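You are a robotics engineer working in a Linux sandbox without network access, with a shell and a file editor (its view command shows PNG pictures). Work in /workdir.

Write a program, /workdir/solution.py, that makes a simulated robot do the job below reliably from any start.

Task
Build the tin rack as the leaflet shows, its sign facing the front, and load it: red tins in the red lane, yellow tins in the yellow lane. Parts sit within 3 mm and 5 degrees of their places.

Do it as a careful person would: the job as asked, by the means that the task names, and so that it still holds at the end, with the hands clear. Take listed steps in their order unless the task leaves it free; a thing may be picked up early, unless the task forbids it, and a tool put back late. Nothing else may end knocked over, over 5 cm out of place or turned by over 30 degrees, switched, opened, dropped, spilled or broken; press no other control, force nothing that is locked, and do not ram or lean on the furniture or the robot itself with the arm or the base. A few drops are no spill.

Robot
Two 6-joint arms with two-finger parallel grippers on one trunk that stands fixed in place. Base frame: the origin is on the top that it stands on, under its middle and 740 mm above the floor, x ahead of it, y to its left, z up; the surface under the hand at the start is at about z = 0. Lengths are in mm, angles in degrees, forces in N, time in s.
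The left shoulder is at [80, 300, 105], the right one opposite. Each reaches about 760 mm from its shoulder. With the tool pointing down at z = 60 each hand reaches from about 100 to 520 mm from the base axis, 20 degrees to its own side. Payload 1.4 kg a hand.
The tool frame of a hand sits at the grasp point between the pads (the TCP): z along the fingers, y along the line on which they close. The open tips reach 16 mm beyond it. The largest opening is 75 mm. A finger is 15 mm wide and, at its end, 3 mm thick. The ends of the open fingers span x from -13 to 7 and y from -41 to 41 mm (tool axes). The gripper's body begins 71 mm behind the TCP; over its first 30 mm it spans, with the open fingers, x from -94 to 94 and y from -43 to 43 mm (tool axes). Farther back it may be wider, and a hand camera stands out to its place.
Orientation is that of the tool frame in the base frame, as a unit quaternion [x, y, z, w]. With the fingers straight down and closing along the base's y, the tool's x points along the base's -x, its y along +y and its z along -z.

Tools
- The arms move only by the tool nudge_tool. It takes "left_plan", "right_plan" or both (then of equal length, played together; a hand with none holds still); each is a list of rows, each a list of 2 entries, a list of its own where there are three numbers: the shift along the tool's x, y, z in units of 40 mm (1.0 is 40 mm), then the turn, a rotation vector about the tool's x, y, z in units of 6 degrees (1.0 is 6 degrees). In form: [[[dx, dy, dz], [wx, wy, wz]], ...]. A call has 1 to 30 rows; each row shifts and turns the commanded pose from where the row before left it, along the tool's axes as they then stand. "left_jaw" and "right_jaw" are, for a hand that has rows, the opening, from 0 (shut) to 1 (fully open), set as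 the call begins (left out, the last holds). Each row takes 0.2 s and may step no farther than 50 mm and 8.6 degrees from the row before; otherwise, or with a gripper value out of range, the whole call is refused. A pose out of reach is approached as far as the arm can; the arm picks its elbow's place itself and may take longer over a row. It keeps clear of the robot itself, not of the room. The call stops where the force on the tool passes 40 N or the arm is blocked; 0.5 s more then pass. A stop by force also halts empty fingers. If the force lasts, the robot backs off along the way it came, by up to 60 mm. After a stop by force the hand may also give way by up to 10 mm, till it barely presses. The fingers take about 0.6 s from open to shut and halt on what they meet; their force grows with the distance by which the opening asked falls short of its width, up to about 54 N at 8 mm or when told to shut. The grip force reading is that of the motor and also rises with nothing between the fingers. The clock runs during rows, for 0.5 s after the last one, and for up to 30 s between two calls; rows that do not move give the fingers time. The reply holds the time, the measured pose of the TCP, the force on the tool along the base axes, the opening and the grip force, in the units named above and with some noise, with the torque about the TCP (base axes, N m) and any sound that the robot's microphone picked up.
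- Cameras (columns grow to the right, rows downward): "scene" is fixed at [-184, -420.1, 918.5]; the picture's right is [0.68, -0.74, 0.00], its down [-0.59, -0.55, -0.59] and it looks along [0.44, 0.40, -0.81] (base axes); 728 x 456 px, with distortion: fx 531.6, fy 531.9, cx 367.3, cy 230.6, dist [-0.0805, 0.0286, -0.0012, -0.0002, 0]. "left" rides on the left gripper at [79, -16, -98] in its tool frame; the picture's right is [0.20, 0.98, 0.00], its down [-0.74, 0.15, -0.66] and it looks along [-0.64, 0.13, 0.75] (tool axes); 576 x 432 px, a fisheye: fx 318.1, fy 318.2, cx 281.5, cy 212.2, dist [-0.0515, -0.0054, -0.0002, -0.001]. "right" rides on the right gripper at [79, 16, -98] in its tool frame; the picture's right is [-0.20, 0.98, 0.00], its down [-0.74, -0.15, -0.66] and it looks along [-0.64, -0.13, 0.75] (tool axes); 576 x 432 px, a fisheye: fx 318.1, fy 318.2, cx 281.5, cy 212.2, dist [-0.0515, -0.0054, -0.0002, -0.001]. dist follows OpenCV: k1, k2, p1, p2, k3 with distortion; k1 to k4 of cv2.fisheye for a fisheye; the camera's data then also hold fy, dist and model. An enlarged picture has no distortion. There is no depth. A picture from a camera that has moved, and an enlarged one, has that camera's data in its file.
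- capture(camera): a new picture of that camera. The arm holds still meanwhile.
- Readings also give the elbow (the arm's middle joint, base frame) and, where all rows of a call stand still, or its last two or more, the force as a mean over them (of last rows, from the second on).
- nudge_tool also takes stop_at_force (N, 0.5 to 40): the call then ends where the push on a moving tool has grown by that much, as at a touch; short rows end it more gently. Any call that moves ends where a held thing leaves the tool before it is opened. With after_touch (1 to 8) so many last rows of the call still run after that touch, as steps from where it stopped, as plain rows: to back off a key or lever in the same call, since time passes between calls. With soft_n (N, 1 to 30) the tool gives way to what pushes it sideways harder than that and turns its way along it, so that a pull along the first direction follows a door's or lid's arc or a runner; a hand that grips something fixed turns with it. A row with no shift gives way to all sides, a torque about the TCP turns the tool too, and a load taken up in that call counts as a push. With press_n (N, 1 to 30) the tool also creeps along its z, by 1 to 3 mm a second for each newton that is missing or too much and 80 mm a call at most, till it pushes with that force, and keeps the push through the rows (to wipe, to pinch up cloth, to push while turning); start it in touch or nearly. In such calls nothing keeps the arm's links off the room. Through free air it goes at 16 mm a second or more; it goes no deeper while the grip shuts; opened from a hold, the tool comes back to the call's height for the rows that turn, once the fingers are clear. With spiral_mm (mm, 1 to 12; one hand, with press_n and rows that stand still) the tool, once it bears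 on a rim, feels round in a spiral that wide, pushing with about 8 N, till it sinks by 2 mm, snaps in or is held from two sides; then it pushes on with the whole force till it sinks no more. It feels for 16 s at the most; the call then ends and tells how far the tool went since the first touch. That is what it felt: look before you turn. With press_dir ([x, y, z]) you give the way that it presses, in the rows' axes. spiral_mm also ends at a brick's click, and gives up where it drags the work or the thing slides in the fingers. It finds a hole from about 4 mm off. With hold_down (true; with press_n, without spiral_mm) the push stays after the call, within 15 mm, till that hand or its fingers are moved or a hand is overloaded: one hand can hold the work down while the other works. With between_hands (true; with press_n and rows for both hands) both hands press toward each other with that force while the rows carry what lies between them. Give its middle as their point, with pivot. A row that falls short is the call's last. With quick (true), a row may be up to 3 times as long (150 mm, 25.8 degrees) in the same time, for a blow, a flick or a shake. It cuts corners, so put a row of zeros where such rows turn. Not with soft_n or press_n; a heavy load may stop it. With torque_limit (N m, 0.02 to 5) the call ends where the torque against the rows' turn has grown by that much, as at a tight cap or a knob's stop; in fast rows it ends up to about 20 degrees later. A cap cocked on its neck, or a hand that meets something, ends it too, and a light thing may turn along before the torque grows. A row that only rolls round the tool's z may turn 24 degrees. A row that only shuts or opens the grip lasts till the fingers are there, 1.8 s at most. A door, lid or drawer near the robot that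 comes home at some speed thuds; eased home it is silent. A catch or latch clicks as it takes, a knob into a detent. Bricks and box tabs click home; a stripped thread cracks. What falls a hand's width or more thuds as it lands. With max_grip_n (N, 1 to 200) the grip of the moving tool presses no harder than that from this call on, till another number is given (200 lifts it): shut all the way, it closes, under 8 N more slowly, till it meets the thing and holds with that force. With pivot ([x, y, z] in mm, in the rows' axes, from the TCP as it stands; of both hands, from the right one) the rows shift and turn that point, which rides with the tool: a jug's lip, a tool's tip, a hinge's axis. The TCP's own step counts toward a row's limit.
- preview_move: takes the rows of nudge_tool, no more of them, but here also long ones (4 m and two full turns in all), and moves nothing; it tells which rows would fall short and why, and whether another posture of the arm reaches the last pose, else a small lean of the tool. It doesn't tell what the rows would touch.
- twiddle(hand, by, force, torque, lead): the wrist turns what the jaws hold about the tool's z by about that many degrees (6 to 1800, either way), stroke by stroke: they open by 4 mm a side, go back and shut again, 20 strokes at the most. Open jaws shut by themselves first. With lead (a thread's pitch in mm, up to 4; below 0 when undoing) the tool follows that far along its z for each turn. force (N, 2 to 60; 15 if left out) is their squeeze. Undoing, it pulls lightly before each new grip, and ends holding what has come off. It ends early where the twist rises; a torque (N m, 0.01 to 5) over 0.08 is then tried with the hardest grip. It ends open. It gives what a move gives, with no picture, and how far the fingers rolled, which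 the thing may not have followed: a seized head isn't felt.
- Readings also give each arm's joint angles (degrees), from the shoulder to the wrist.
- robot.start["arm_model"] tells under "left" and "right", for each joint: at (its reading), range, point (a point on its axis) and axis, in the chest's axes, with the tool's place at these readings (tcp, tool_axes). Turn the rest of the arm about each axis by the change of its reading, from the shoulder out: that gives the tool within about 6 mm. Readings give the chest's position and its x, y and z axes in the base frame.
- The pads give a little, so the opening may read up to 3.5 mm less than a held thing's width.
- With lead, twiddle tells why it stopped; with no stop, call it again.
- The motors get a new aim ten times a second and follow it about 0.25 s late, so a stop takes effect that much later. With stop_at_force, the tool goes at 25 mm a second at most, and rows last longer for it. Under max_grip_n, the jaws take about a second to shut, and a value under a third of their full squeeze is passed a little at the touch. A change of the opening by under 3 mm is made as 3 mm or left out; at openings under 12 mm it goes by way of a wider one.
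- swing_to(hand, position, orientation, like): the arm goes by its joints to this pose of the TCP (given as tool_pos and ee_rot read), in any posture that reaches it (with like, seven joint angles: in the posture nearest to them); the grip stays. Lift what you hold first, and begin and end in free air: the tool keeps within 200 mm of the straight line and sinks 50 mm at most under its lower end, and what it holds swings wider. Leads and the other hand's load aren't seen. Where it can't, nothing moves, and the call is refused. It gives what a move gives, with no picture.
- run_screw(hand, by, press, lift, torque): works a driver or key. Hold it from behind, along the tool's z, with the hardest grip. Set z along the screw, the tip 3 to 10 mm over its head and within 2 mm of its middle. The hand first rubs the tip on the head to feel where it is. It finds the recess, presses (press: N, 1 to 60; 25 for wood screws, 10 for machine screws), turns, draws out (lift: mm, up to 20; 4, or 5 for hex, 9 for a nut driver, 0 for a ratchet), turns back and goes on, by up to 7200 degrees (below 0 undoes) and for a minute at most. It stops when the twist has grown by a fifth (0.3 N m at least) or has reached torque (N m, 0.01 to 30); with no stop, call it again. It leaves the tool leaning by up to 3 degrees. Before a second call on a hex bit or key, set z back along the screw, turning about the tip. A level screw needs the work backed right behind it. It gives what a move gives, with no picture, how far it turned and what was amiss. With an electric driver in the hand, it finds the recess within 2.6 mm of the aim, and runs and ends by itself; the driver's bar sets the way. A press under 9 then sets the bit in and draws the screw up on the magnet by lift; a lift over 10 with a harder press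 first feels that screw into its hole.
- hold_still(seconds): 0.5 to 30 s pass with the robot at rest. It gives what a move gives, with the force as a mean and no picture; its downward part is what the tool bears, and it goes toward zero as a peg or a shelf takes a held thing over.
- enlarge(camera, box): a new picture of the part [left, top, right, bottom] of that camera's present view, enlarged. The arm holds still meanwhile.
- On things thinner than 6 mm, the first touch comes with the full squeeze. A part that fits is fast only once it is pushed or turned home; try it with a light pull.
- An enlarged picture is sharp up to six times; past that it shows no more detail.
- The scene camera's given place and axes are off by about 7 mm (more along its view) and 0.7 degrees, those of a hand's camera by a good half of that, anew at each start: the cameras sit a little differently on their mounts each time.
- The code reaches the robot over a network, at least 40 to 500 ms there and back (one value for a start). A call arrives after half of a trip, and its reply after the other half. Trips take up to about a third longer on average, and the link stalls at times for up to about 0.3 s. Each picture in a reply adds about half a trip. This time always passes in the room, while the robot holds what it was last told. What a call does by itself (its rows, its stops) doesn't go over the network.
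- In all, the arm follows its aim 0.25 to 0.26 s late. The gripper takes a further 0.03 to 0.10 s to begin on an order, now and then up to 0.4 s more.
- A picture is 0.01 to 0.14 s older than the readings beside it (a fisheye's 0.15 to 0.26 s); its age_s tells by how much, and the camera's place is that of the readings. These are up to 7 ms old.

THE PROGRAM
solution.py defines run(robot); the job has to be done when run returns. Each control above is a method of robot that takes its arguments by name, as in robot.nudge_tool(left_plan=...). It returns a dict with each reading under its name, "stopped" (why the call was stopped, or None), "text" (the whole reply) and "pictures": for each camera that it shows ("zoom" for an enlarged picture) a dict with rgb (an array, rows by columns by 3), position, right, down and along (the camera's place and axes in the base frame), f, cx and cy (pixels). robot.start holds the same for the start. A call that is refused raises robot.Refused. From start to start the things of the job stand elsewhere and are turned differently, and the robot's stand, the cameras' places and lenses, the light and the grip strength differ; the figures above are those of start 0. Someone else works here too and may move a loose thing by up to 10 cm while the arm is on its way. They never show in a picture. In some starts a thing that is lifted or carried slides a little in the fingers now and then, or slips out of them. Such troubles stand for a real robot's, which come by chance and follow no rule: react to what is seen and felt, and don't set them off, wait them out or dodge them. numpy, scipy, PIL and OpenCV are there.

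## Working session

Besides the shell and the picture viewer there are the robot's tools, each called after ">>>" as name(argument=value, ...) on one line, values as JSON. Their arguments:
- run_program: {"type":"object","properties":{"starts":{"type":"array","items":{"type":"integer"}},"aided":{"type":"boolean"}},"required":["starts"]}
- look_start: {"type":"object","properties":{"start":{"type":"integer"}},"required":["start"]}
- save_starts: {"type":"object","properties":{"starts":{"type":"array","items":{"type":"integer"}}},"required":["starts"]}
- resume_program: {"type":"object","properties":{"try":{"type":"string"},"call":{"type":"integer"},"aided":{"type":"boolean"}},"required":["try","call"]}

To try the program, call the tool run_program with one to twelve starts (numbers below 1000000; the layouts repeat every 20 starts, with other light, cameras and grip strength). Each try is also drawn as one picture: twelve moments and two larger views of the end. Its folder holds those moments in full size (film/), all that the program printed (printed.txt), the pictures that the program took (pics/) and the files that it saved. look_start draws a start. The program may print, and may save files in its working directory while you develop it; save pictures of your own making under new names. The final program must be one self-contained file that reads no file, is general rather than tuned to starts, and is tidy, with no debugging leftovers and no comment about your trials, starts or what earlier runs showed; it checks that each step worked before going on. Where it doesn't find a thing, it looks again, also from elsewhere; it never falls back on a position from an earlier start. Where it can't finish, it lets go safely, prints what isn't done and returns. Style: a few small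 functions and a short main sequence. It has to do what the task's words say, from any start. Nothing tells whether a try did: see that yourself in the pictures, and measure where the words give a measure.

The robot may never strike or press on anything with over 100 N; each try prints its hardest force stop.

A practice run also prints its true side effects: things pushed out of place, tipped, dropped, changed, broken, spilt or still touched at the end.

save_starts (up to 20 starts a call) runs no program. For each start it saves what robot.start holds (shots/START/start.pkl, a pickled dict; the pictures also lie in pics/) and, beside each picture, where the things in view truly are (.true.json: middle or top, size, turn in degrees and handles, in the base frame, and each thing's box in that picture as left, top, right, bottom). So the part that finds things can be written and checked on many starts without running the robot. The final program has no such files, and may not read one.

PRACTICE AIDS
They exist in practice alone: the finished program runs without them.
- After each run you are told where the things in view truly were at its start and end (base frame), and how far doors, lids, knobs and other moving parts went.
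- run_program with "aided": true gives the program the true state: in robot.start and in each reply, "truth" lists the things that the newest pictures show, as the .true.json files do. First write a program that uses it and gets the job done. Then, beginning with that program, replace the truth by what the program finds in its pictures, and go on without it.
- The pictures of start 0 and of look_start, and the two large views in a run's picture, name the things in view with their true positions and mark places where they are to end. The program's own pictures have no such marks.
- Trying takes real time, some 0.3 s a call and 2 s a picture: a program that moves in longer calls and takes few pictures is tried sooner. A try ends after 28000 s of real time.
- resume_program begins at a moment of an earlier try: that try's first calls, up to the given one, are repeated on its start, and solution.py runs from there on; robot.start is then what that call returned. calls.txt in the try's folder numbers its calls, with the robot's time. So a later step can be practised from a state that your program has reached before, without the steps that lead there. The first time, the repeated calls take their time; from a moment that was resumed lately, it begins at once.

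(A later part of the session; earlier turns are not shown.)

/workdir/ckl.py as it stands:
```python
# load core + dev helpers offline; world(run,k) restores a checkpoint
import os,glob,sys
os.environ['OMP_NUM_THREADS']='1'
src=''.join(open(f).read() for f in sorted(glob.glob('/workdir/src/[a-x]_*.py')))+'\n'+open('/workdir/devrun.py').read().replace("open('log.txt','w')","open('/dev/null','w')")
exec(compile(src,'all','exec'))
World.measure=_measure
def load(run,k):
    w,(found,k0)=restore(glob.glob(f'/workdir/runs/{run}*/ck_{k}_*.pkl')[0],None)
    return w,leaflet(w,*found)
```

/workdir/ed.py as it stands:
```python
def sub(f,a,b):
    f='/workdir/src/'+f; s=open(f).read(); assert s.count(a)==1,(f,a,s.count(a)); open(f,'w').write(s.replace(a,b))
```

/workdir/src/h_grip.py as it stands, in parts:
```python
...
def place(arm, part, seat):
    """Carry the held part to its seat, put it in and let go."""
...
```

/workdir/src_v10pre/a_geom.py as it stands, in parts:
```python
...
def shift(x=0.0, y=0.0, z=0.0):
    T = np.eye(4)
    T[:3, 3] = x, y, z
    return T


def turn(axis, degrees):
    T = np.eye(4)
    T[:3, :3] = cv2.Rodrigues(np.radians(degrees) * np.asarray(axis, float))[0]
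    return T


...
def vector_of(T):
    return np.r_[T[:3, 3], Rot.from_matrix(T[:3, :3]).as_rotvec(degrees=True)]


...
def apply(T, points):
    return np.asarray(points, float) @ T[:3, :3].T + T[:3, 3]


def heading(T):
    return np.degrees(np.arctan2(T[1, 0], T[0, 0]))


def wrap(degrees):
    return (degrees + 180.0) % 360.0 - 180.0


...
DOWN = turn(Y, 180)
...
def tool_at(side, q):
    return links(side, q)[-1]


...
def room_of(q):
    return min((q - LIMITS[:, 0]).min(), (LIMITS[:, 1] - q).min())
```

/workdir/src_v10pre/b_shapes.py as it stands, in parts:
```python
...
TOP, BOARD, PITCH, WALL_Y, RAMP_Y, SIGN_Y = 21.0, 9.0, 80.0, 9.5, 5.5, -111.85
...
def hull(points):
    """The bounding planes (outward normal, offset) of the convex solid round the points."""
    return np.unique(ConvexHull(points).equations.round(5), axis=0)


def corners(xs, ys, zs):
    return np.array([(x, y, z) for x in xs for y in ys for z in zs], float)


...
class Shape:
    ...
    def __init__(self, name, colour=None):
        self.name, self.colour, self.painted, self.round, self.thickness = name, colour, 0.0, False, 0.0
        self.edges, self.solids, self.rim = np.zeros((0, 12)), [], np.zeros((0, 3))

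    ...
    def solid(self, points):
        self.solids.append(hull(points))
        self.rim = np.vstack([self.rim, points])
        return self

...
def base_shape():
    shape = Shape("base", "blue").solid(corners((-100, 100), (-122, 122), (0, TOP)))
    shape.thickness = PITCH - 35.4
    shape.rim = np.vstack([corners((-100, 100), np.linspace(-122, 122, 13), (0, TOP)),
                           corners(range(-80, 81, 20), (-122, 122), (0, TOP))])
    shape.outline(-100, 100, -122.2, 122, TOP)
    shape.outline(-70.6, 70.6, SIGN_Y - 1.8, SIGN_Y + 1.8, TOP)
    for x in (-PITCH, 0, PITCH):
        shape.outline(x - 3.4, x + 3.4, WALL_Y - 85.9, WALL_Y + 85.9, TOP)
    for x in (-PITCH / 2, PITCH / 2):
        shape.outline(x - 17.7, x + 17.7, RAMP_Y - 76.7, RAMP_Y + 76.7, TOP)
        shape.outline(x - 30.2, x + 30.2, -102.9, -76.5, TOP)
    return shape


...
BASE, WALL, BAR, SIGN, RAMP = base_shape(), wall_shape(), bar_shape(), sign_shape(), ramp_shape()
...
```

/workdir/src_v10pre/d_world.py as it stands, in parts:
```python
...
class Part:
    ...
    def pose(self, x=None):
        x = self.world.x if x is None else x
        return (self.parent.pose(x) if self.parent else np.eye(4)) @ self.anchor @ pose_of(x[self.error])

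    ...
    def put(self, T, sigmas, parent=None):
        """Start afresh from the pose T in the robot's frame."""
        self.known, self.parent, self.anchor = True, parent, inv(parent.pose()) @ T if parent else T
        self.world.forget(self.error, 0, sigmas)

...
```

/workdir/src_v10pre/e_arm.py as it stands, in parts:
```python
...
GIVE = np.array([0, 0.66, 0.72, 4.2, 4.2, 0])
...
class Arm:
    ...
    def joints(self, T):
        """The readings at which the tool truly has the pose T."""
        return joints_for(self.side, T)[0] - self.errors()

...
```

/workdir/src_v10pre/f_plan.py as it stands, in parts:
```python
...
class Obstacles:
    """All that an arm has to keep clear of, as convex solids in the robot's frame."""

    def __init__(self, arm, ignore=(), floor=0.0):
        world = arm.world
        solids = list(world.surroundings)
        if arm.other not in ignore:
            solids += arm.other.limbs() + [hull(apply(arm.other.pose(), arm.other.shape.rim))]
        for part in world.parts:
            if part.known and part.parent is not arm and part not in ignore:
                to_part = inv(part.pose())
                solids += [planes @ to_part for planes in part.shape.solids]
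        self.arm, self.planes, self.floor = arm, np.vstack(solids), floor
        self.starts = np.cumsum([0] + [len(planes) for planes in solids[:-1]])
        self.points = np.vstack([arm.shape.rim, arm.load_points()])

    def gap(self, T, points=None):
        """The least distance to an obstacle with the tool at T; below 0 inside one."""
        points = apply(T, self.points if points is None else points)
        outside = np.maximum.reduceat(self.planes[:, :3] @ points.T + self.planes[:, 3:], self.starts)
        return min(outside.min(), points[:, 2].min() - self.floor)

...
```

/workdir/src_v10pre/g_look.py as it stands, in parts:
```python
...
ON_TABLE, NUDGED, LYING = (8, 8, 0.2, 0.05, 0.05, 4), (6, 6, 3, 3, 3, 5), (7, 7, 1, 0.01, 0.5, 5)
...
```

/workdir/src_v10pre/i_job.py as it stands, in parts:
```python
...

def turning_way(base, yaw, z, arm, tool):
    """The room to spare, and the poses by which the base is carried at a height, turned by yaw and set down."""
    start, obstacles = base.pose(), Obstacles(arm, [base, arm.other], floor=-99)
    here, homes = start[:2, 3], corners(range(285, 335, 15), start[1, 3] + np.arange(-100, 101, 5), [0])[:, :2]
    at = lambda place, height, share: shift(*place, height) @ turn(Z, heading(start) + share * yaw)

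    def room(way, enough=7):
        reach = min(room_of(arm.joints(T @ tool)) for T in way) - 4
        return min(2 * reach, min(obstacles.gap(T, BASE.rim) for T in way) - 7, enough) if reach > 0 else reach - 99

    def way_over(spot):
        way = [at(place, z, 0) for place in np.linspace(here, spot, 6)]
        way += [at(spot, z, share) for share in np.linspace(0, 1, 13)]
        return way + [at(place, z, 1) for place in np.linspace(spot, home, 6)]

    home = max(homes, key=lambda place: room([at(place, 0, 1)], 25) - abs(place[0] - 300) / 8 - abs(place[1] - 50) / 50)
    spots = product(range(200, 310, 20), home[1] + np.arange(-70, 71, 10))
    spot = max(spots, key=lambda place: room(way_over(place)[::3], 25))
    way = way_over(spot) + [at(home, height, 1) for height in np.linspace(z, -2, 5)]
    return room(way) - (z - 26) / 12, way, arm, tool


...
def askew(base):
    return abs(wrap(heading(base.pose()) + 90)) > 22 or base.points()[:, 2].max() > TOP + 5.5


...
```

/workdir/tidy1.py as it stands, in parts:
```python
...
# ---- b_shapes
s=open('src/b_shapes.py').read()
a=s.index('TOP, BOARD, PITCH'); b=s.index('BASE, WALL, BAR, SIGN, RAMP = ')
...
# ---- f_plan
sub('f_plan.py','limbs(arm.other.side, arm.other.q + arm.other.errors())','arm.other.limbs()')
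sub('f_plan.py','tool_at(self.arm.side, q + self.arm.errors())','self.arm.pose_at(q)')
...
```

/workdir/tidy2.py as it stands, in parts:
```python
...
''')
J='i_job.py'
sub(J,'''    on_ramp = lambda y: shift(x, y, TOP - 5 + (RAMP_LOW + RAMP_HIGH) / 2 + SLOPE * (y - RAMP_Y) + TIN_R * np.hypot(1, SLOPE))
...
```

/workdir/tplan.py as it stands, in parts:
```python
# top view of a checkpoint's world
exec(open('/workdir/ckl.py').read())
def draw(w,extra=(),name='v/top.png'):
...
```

View /workdir/v/top.png

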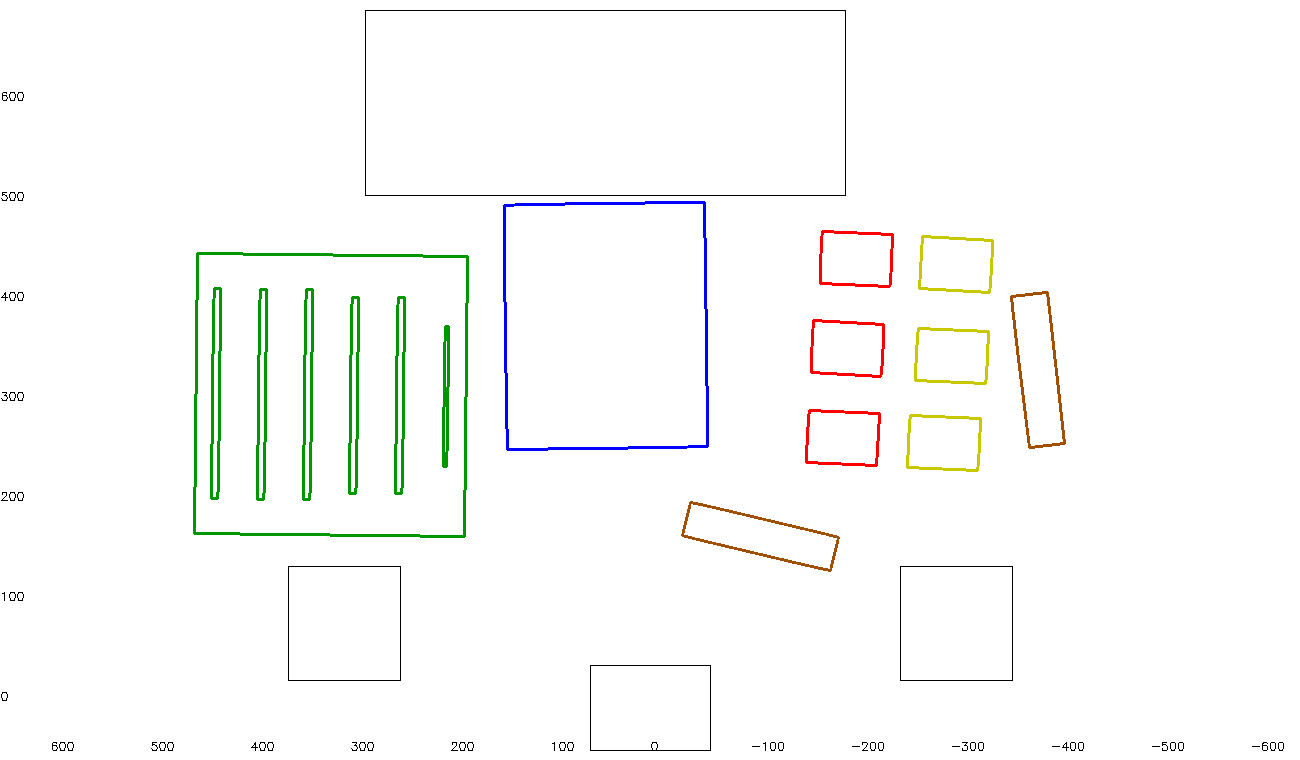

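View /workdir/v/m.png

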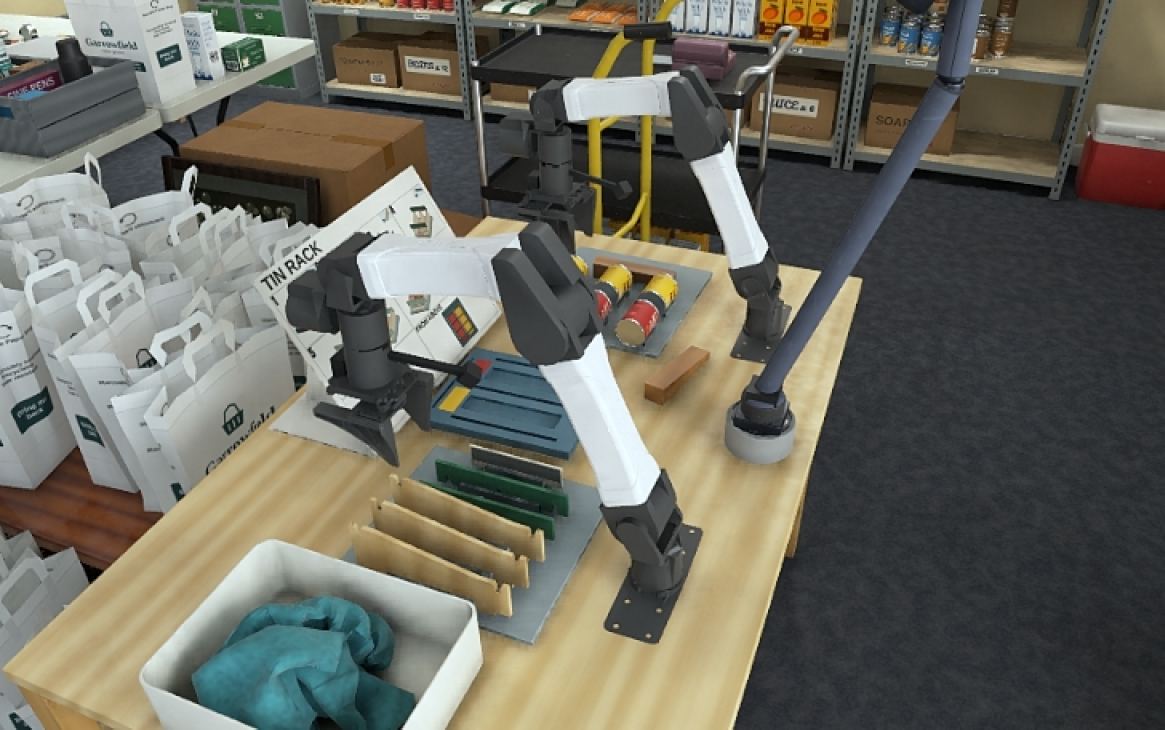

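```bash
cd /workdir; export OMP_NUM_THREADS=1; python3 - <<'EOF'
from ed import sub
sub('b_shapes.py','''    shape.rim = np.vstack([corners((-100, 100), np.linspace(-122, 122, 13), (0, TOP)),
                           corners(range(-80, 81, 20), (-122, 122), (0, TOP))])
''','''    shape.rim = np.vstack([shape.rim, corners((-100, 100), range(-117, 118, 6), [0]),
                           corners(range(-96, 97, 6), (-122, 122), [0])])
''')
sub('f_plan.py','''    def __init__(self, arm, ignore=(), floor=0.0):
        world = arm.world
        solids = list(world.surroundings)
''','''    def __init__(self, arm, ignore=(), floor=0.0, more=()):
        world = arm.world
        solids = world.surroundings + list(more)
''')
sub('i_job.py','''def turning_way(base, yaw, z, arm, tool):
    """The room to spare, and the poses by which the base is carried at a height, turned by yaw and set down."""
    start, obstacles = base.pose(), Obstacles(arm, [base, arm.other], floor=-99)
''','''def tin_board(world):
    """The board that the tins lie on, as a solid."""
    poses = [part.pose() for part in world.parts if part.shape.round]
    margin = corners((-45, 45), (-55, 55), (0, BOARD))
    return hull(np.vstack([apply(shift(*T[:2, 3]) @ turn(Z, heading(T)), margin) for T in poses]))


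def turning_way(base, yaw, z, arm, tool):
    """The room to spare, and the poses by which the base is carried at a height, turned by yaw and set down."""
    start, obstacles = base.pose(), Obstacles(arm, [base, arm.other], -99, [tin_board(base.world)])
''')
sub('i_job.py','''    home = max(homes, key=lambda place: room([at(place, 0, 1)], 25) - abs(place[0] - 300) / 8 - abs(place[1] - 50) / 50)
''','''    def comfort(place):
        spare = min(room([at(place, 0, 1)], 25), 4 * room([at(place, z, 1)]) + 10)
        return spare - abs(place[0] - 300) / 8 - abs(place[1] - 50) / 50

    home = max(homes, key=comfort)
''')
EOF
cat > t27.py <<'EOF'
exec(open('/workdir/ckl.py').read())
import time
np.set_printoptions(precision=0,suppress=True,linewidth=170)
for run in sys.argv[1:]:
  w,steps=load(run,0); base=w.base
  while askew(base):
    t0=time.process_time()
    wanted=wrap(-90-heading(base.pose())); options=[]
    tools=[shift(z=TOP+10)@turn(Z,side)@DOWN for side in (90,-90)]
    for yaw in (wanted, 0.87 * wanted) if abs(wanted) < 110 else (wanted / 2, wanted / 2 - 180 * np.sign(wanted)):
        if not options or max(options, key=first)[0] < -1.5:
            options += [turning_way(base, yaw, *how) for how in product((26, 38, 55, 75), w.arms, tools)]
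    print(run,'from',vector_of(base.pose())[[0,1,5]],'%.0fs'%(time.process_time()-t0))
    for room,way,arm,tool in sorted(options,key=first)[::-1][:3]:
        ob=Obstacles(arm,[base,arm.other],-99,[tin_board(w)]); Q=np.array([arm.joints(T@tool) for T in way]); r=[room_of(q) for q in Q]; g=[ob.gap(T,BASE.rim) for T in way]
        print('   ',way[0][2,3],arm.side,'%.1f'%room,'spot',way[8][:2,3],'home',way[-1][:2,3],round(heading(way[-1])),'reach %.1f at'%min(r),np.argmin(r),Q[np.argmin(r)],'gap %.1f at'%min(g),np.argmin(g),'home gap %.1f'%g[-1],flush=True)
    base.put(max(options,key=first)[1][-1]@shift(z=2),ON_TABLE)
EOF
python3 t27.py 048_start111 039_start91 > /tmp/a.txt & python3 t27.py 048_start107 046_start95 041_start75 041_start87; wait; cat /tmp/a.txt
```

```text
048_start107 from [337.  30. 103.] 5s
    75.0 left 2.1 spot [220.  50.] home [300.  40.] 7 reach 8.2 at 0 [-40.  32.  67.  80.   0.  56.] gap 13.2 at 29 home gap 13.2
    26.0 left 0.6 spot [200.  40.] home [300.  40.] 7 reach 19.2 at 0 [-40.  32.  78.  69.   0.  56.] gap 7.6 at 13 home gap 13.2
    55.0 left 0.5 spot [300.  50.] home [300.  40.] 7 reach 12.9 at 0 [-40.  32.  72.  75.   0.  56.] gap 9.9 at 12 home gap 13.2
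048_start107 from [300.  40.   7.] 3s
    55.0 right 0.5 spot [260.  50.] home [300.  50.] -90 reach 5.9 at 24 [ 51.  43.  54.  82.   0. -49.] gap 9.9 at 10 home gap 35.6
    26.0 right -0.3 spot [200.  40.] home [300.  50.] -90 reach 12.8 at 24 [ 51.  42.  61.  75.   0. -49.] gap 6.7 at 10 home gap 35.6
    38.0 right -1.3 spot [200.  40.] home [300.  50.] -90 reach 10.1 at 24 [ 51.  43.  59.  78.   0. -49.] gap 6.7 at 10 home gap 35.6
046_start95 from [291.  26.   4.] 3s
    55.0 right 0.2 spot [220.  41.] home [300.  41.] -90 reach 8.4 at 24 [ 50.  40.  58.  80.   1. -51.] gap 9.6 at 11 home gap 33.3
    75.0 right -3.8 spot [200. -49.] home [300.  21.] -90 reach 5.3 at 0 [58. 38. 57. 83.  1. 35.] gap 7.3 at 13 home gap 36.1
    38.0 right -4.2 spot [220.  41.] home [300.  41.] -90 reach 12.5 at 24 [ 50.  40.  62.  76.   1. -51.] gap 3.8 at 14 home gap 33.3
041_start75 from [292.  25.   4.] 3s
    26.0 right 0.3 spot [200.  40.] home [300.  40.] -90 reach 15.2 at 24 [ 51.  40.  65.  73.   1. -51.] gap 7.3 at 13 home gap 34.8
    55.0 right -0.8 spot [220.  40.] home [300.  40.] -90 reach 8.5 at 24 [ 51.  40.  58.  79.   1. -51.] gap 8.6 at 11 home gap 34.8
    38.0 right -2.9 spot [220.  40.] home [300.  40.] -90 reach 12.5 at 24 [ 51.  40.  63.  75.   1. -51.] gap 5.1 at 14 home gap 34.8
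041_start87 from [336.  30. 104.] 5s
    75.0 left -0.2 spot [200.  95.] home [300.  35.] 7 reach 8.2 at 0 [-39.  32.  68.  80.   0.  56.] gap 10.9 at 11 home gap 13.1
    38.0 left -0.4 spot [200.  45.] home [300.  35.] 7 reach 16.5 at 0 [-39.  32.  76.  71.   0.  56.] gap 7.6 at 13 home gap 13.1
    55.0 left -1.3 spot [240.  45.] home [300.  35.] 7 reach 12.8 at 0 [-39.  32.  72.  75.   0.  56.] gap 8.1 at 14 home gap 13.1
041_start87 from [300.  35.   7.] 3s
    55.0 right 0.5 spot [260.  55.] home [300.  45.] -90 reach 5.7 at 10 [61. 43. 53. 82.  0.  6.] gap 9.9 at 10 home gap 40.1
    26.0 right 0.3 spot [200.  40.] home [300.  50.] -90 reach 12.8 at 24 [ 51.  43.  61.  75.   0. -49.] gap 7.3 at 13 home gap 35.1
    38.0 right -0.7 spot [200.  40.] home [300.  50.] -90 reach 10.0 at 24 [ 51.  43.  58.  78.   0. -49.] gap 7.3 at 13 home gap 35.1
048_start111 from [374.  44.  91.] 4s
    55.0 left 1.9 spot [220.  19.] home [330.  29.] 0 reach 6.2 at 0 [-35.  40.  60.  82.  -2.  36.] gap 18.0 at 3 home gap 28.3
    26.0 left -8.2 spot [300.  69.] home [330.  29.] 0 reach 12.8 at 0 [-35.  39.  67.  75.  -2.  36.] gap -1.2 at 11 home gap 28.3
    38.0 left -9.7 spot [200. -11.] home [330.  29.] 0 reach 10.1 at 0 [-35.  39.  65.  78.  -2.  36.] gap -1.7 at 11 home gap 28.3
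048_start111 from [330.  29.   0.] 5s
    55.0 left -2.7 spot [200.   4.] home [330. -16.] -78 reach 4.6 at 24 [ -55.   28.   79.   75.   -2. -113.] gap 6.7 at 28 home gap 7.7
    75.0 left -3.8 spot [200. -46.] home [330. -16.] -78 reach 4.6 at 24 [ -55.   28.   74.   80.   -2. -113.] gap 7.3 at 14 home gap 7.7
    38.0 right -4.8 spot [200.   4.] home [300.  74.] -90 reach 4.1 at 24 [ 53.  48.  48.  84.   1. -51.] gap 3.2 at 23 home gap 8.4
039_start91 from [373.  45.  91.] 4s
    55.0 left 2.7 spot [220.  15.] home [330.  25.] 1 reach 6.5 at 0 [-35.  39.  61.  81.  -2.  36.] gap 17.6 at 12 home gap 28.3
    38.0 left -6.7 spot [200.  -5.] home [330.  25.] 1 reach 10.5 at 0 [-35.  39.  65.  77.  -2.  36.] gap 1.3 at 11 home gap 28.3
    26.0 left -10.1 spot [200. -15.] home [330.  25.] 1 reach 13.2 at 0 [-35.  39.  68.  75.  -2.  36.] gap -3.1 at 2 home gap 28.3
039_start91 from [330.  25.   1.] 2s
    38.0 right -0.7 spot [200.   0.] home [300.  70.] -90 reach 5.1 at 24 [ 53.  48.  50.  83.   0. -51.] gap 7.3 at 13 home gap 10.2
    26.0 right -10.0 spot [300.  60.] home [315.  70.] -90 reach 5.1 at 11 [56. 51. 47. 83.  0. -2.] gap -3.0 at 7 home gap 12.7
    26.0 left -101.6 spot [ 200. -115.] home [285. -75.] -90 reach 1.4 at 24 [ -64.   34.   77.   71.   -2. -117.] gap -15.4 at 3 home gap -0.0
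```

```bash
cd /workdir; export OMP_NUM_THREADS=1; python3 - <<'EOF'
import pickle,numpy as np
s=pickle.load(open('shots/11/start.pkl','rb'))
for j in s['arm_model']['right']['joints'] if 'joints' in s['arm_model']['right'] else s['arm_model']['right']: print(j)
exec(open('/workdir/ckl.py').read())
for q in ([53,48,48,84,1,-51],[58,38,57,83,1,35],[-35,40,60,82,-2,36],[-55,28,79,75,-2,-113]):
    q=np.array(q,float); print(q,GIVE*[(tool_at('right',q+st)-tool_at('right',q))[2,3] for st in np.eye(6)])
EOF
sed -n 86,136p runs/048_start111/log.txt | cut -c1-150
```

```text
at
range
point
axis
slides
tcp
tool_axes
[ 53.  48.  48.  84.   1. -51.] [ 0.   -4.82 -2.77  2.18  2.82 -0.  ]
[58. 38. 57. 83.  1. 35.] [ 0.   -4.43 -2.76  2.18 -1.53  0.  ]
[-35.  40.  60.  82.  -2.  36.] [ 0.   -4.35 -2.59  3.37 -2.21  0.  ]
[ -55.   28.   79.   75.   -2. -113.] [ 0.   -4.43 -3.25 -0.49  2.65  0.  ]
turn 1.9 0 [220.    19.23  55.  ] [330.    29.23  -2.  ] left
#40 85s r 9  p [ 332.9 -299.5  171.3] f [-3.  0. -1.] q [ 0  9 84 85 90 -2] g 74.9  
#42 88s l 11 {'left_jaw': 0.9} p [368.   46.6  93.5] f [-3.  3. -0.] q [35 40 58 83 88 36] g 67.1  
  o015 l base       0.98/0.89/583 d [-0.4   2.57  0.33  0.23  0.32  0.05] s [2.67 2.67 2.91 0.42 0.32 0.63] 0.2s
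#44 90s l 5  p [365.4  47.9  54.8] f [ 5. -2.  2.] q [35 39 69 74 88 36] g 67.1  
  o016 l base       0.99/0.97/547 d [ 0.97 -0.27  0.59 -0.02  0.06  0.1 ] s [1.16 1.55 1.49 0.32 0.25 0.1 ] 0.2s
#46 92s l 3  p [364.7  47.6  33.6] f [ 0. -1.  0.] q [35 39 73 69 88 36] g 67.1  
#47 93s l 3 {'left_jaw': 0.0} p [364.1  47.   33.3] f [-0.  1.  0.] q [35 39 74 69 88 36] g 44.5  
#48 95s l 7  p [363.6  46.7  84.1] f [ -1.   2. -17.] q [35 39 62 81 87 36] g 44.5  
#49 97s l 6  p [366.3  46.6  90. ] f [ -4.   3. -17.] q [35 39 61 82 88 36] g 44.5  
base [373.74  44.22  56.61  -0.25  -0.17  90.84] [-0.17 -0.34  0.1  -0.16  0.02 -0.15]
#50 99s l 6  p [209.7  22.5  89.1] f [  2.  -2. -13.] q [54 16 94 71 88 54] g 44.5  
base [216.49  18.49  56.73   0.09  -0.03  90.24] [ 0.21 -0.31  0.2  -0.43  0.01 -0.2 ]
#51 102s l 10  p [215.5  26.7  89.2] f [ -2.   3. -17.] q [56 19 90 72 88 26] g 44.5  
base [222.01  22.05  57.14  -0.13  -0.21  60.93] [-0.13 -0.09  0.12 -0.58 -0.12 -0.1 ]
#52 104s l 11  p [215.2  25.1  87.9] f [  0.  -0. -16.] q [60 21 89 72 88 -7] g 44.5  
base [220.93  19.61  56.7   -0.27  -0.34  22.94] [-0.18  0.07  0.06 -0.52 -0.29 -0.05]
#53 107s l 9  p [235.6  26.   85.5] f [ -4.   5. -16.] q [ 60  22  88  72  88 -30] g 44.5  
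base [240.85  20.42  55.05  -0.47  -0.01   0.09] [-0.12  0.25 -0.28 -0.16 -0.14  0.07]
#54 109s l 6  p [324.1  32.9  86.7] f [ -3.   3. -17.] q [ 49  32  72  77  88 -41] g 44.5  
base [329.72  28.31  56.65  -0.29  -0.02   0.4 ] [-0.14  0.22 -0.13 -0.23 -0.02  0.05]
#55 110s l 5  p [324.8  31.4  33.2] f [  1.  -2. -10.] q [ 49  34  82  66  88 -41] g 44.5  
base [330.55  26.55   3.18  -0.62  -0.17   0.33] [-0.14  0.22 -0.13 -0.23 -0.02  0.05]
#56 112s l 3 {'left_jaw': 0.7} p [325.4  29.7  37. ] f [-2.  2.  0.] q [ 49  33  81  66  88 -41] g 54.6  
#57 113s l 5  p [326.2  28.8  90. ] f [ 0.  0. -1.] q [ 49  33  70  78  88 -41] g 54.6  
#59 117s l 12 {'left_jaw': 1.0} p [249.6  91.  240.5] f [ 2. -1.  2.] q [ 70 -12  97  79 113 -90] g 74.5  
  o017 l base       0.99/0.98/791 d [ 1.86 -1.84  0.96 -0.13 -0.07 -0.16] s [8.37 8.89 3.21 0.6  0.31 4.03] 0.2s
turn -2.8 -78 [200.     3.09  55.  ] [330.   -26.91  -2.  ] left
#62 124s l 12 {'left_jaw': 0.9} p [325.1  31.   90.8] f [-3.  3. -1.] q [ 49  33  70  79  88 -41] g 66.7  
  o018 l base       1.00/1.00/587 d [-2.42 -0.75  1.   -0.16  0.15  0.05] s [2.69 2.78 2.55 0.43 0.37 0.65] 0.2s
#64 126s l 5  p [323.9  28.9  56.7] f [-1.  0.  1.] q [ 49  33  77  71  88 -41] g 66.7  
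  o019 l base       0.99/0.98/555 d [-0.54 -0.8   0.11 -0.05  0.06 -0.13] s [1.26 1.48 1.45 0.3  0.26 0.13] 0.2s
#66 128s l 3  p [322.5  30.1  31.3] f [0. 0. 1.] q [ 49  34  82  66  88 -41] g 66.7  
#67 129s l 3 {'left_jaw': 0.0} p [324.4  31.2  31.7] f [-1. -1.  0.] q [ 49  34  82  66  88 -41] g 44.5  
#68 131s l 7  p [325.7  33.2  83.9] f [  1.   2. -16.] q [ 49  33  71  78  88 -41] g 44.5  
#69 133s l 6  p [323.9  31.4  83.9] f [ -1.   1. -17.] q [ 49  33  71  78  87 -41] g 44.5  
base [330.36  27.64  52.22   0.17   0.6    0.11] [ 0.06 -0.79  0.38 -0.32  0.07  0.23]
#70 135s l 6  p [192.    5.9  87.7] f [  2.  -3. -15.] q [ 67  22  87  72  87 -23] g 44.5  
base [197.12  -0.41  55.91  -0.53   0.8    0.2 ] [ 0.1  -1.01  0.83 -0.46  0.72  0.15]
#71 137s l 6  p [196.1  10.6  87.2] f [  1.  -1. -16.] q [ 69  18  92  71  88 -46] g 44.5  
base [201.18   4.28  56.5   -0.43  -0.08 -25.53] [-0.21 -0.66  0.58 -0.33  0.82  0.09]
#72 139s l 6  p [194.1   8.1  85.2] f [  0.  -1. -16.] q [ 72  14  98  70  88 -77] g 44.5  
base [198.72   2.01  55.58  -0.5   -0.02 -58.58] [-0.21 -0.57  0.53 -0.19  1.03 -0.01]
#73 141s l 6  p [217.3   4.1  87. ] f [ -2.   4. -18.] q [  68   13   98   70   87 -101] g 44.5  
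base [222.05  -1.14  57.8   -0.45   0.37 -78.45] [-0.13 -0.15  0.44 -0.64  1.39 -0.05]
#74 142s l 6  p [324.5 -23.   85.4] f [ -3.   5. -17.] q [  55   30   75   76   88 -113] g 44.5  
base [329.79 -27.25  56.31  -0.19  -0.22 -78.45] [-0.19 -0.02  0.34 -0.57  1.44  0.07]
#75 144s l 5  p [324.4 -24.9  33.9] f [  0.   0. -10.] q [  55   32   85   65   88 -113] g 44.5  
base [329.76 -29.34   4.81  -0.29  -0.49 -78.33] [-0.19 -0.02  0.34 -0.57  1.44  0.07]
#76 146s l 4 {'left_jaw': 0.7} p [327.8 -24.8  34.8] f [ 0. -0.  1.] q [  56   32   84   64   89 -113] g 54.6  
#77 147s l 5  p [329.3 -23.3  86.9] f [ 1.  1. -1.] q [  56   30   75   76   90 -113] g 54.6  
```

```bash
cd /workdir; export OMP_NUM_THREADS=1; python3 - <<'EOF'
from ed import sub
sub('i_job.py','''        reach = min(room_of(arm.joints(T @ tool)) for T in way) - 4
        return min(2 * reach, min(obstacles.gap(T, BASE.rim) for T in way) - 7, enough) if reach > 0 else reach - 99
''','''        reach = min(room_of(arm.joints(T @ tool)) for T in way) - 4
        gap = min(obstacles.gap(T, BASE.rim) for T in way) - 7 if reach > -3 else -99
        return min(2 * reach, gap + 2 * min(reach, 0), enough)
''')
sub('i_job.py','''        return spare - abs(place[0] - 300) / 8 - abs(place[1] - 50) / 50
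''','''        halfway = abs(wrap(heading(start) + yaw + 90)) > 45
        return spare - abs(place[0] - 300) / 8 - (abs(place[1]) / 5 if halfway else abs(place[1] - 50) / 50)
''')
EOF
python3 t27.py 048_start111 039_start91 > /tmp/a.txt & python3 t27.py 048_start107 046_start95 041_start75 041_start87; wait; cat /tmp/a.txt
```

```text
048_start107 from [337.  30. 103.] 6s
    75.0 left 2.1 spot [220.  50.] home [300.  40.] 7 reach 8.2 at 0 [-40.  32.  67.  80.   0.  56.] gap 13.2 at 29 home gap 13.2
    26.0 left 0.6 spot [200.  40.] home [300.  40.] 7 reach 19.2 at 0 [-40.  32.  78.  69.   0.  56.] gap 7.6 at 13 home gap 13.2
    55.0 left 0.5 spot [300.  50.] home [300.  40.] 7 reach 12.9 at 0 [-40.  32.  72.  75.   0.  56.] gap 9.9 at 12 home gap 13.2
048_start107 from [300.  40.   7.] 3s
    55.0 right 0.5 spot [260.  50.] home [300.  50.] -90 reach 5.9 at 24 [ 51.  43.  54.  82.   0. -49.] gap 9.9 at 10 home gap 35.6
    26.0 right -0.3 spot [200.  40.] home [300.  50.] -90 reach 12.8 at 24 [ 51.  42.  61.  75.   0. -49.] gap 6.7 at 10 home gap 35.6
    38.0 right -1.3 spot [200.  40.] home [300.  50.] -90 reach 10.1 at 24 [ 51.  43.  59.  78.   0. -49.] gap 6.7 at 10 home gap 35.6
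046_start95 from [291.  26.   4.] 3s
    55.0 right 0.2 spot [220.  41.] home [300.  41.] -90 reach 8.4 at 24 [ 50.  40.  58.  80.   1. -51.] gap 9.6 at 11 home gap 33.3
    75.0 right -3.8 spot [200. -49.] home [300.  21.] -90 reach 5.3 at 0 [58. 38. 57. 83.  1. 35.] gap 7.3 at 13 home gap 36.1
    38.0 right -4.2 spot [220.  41.] home [300.  41.] -90 reach 12.5 at 24 [ 50.  40.  62.  76.   1. -51.] gap 3.8 at 14 home gap 33.3
041_start75 from [292.  25.   4.] 3s
    26.0 right 0.3 spot [200.  40.] home [300.  40.] -90 reach 15.2 at 24 [ 51.  40.  65.  73.   1. -51.] gap 7.3 at 13 home gap 34.8
    55.0 right -0.8 spot [220.  40.] home [300.  40.] -90 reach 8.5 at 24 [ 51.  40.  58.  79.   1. -51.] gap 8.6 at 11 home gap 34.8
    38.0 right -2.9 spot [220.  40.] home [300.  40.] -90 reach 12.5 at 24 [ 51.  40.  63.  75.   1. -51.] gap 5.1 at 14 home gap 34.8
041_start87 from [336.  30. 104.] 6s
    75.0 left -0.2 spot [200.  95.] home [300.  35.] 7 reach 8.2 at 0 [-39.  32.  68.  80.   0.  56.] gap 10.9 at 11 home gap 13.1
    38.0 left -0.4 spot [200.  45.] home [300.  35.] 7 reach 16.5 at 0 [-39.  32.  76.  71.   0.  56.] gap 7.6 at 13 home gap 13.1
    55.0 left -1.3 spot [240.  45.] home [300.  35.] 7 reach 12.8 at 0 [-39.  32.  72.  75.   0.  56.] gap 8.1 at 14 home gap 13.1
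041_start87 from [300.  35.   7.] 3s
    55.0 right 0.5 spot [260.  55.] home [300.  45.] -90 reach 5.7 at 10 [61. 43. 53. 82.  0.  6.] gap 9.9 at 10 home gap 40.1
    26.0 right 0.3 spot [200.  40.] home [300.  50.] -90 reach 12.8 at 24 [ 51.  43.  61.  75.   0. -49.] gap 7.3 at 13 home gap 35.1
    38.0 right -0.7 spot [200.  40.] home [300.  50.] -90 reach 10.0 at 24 [ 51.  43.  58.  78.   0. -49.] gap 7.3 at 13 home gap 35.1
048_start111 from [374.  44.  91.] 5s
    55.0 left 1.9 spot [220.  14.] home [330.   4.] 0 reach 6.2 at 0 [-35.  40.  60.  82.  -2.  36.] gap 14.0 at 12 home gap 27.8
    38.0 left -7.3 spot [200.  -6.] home [330.   4.] 0 reach 10.1 at 0 [-35.  39.  65.  78.  -2.  36.] gap 0.7 at 11 home gap 27.8
    26.0 left -8.3 spot [300.  74.] home [330.   4.] 0 reach 12.8 at 0 [-35.  39.  67.  75.  -2.  36.] gap -1.3 at 17 home gap 27.8
048_start111 from [330.   4.   0.] 6s
    55.0 right -2.1 spot [200.  54.] home [330.  14.] -78 reach 5.0 at 24 [ 46.  42.  55.  83.   1. -32.] gap 7.3 at 14 home gap 15.7
    55.0 right -3.1 spot [200.   9.] home [330.  29.] -90 reach 3.8 at 24 [ 47.  44.  52.  84.   1. -45.] gap 6.7 at 28 home gap 9.8
    38.0 left -5.0 spot [200.   4.] home [330. -16.] -78 reach 4.6 at 24 [ -55.   28.   82.   71.   -2. -113.] gap 3.0 at 2 home gap 7.7
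039_start91 from [373.  45.  91.] 5s
    55.0 left 2.7 spot [220.  10.] home [330.   0.] 1 reach 6.5 at 0 [-35.  39.  61.  81.  -2.  36.] gap 12.6 at 12 home gap 26.1
    38.0 left -1.7 spot [200.   0.] home [330.   0.] 1 reach 10.5 at 0 [-35.  39.  65.  77.  -2.  36.] gap 6.3 at 11 home gap 26.1
    75.0 left -9.0 spot [200. -45.] home [330.  25.] 1 reach 1.5 at 0 [-35.  40.  55.  86.  -2.  36.] gap 7.4 at 11 home gap 28.3
039_start91 from [330.   0.   1.] 3s
    38.0 right -0.7 spot [200.   0.] home [300.  70.] -90 reach 5.1 at 24 [ 53.  48.  50.  83.   0. -51.] gap 7.3 at 13 home gap 10.2
    55.0 right -1.2 spot [220.   5.] home [330.  25.] -90 reach 4.6 at 24 [ 46.  43.  54.  83.   0. -45.] gap 9.2 at 10 home gap 11.8
    75.0 right -6.5 spot [200. -75.] home [330.  -5.] -90 reach 2.8 at 0 [52. 39. 56. 85.  0. 40.] gap 9.3 at 14 home gap 11.8
```

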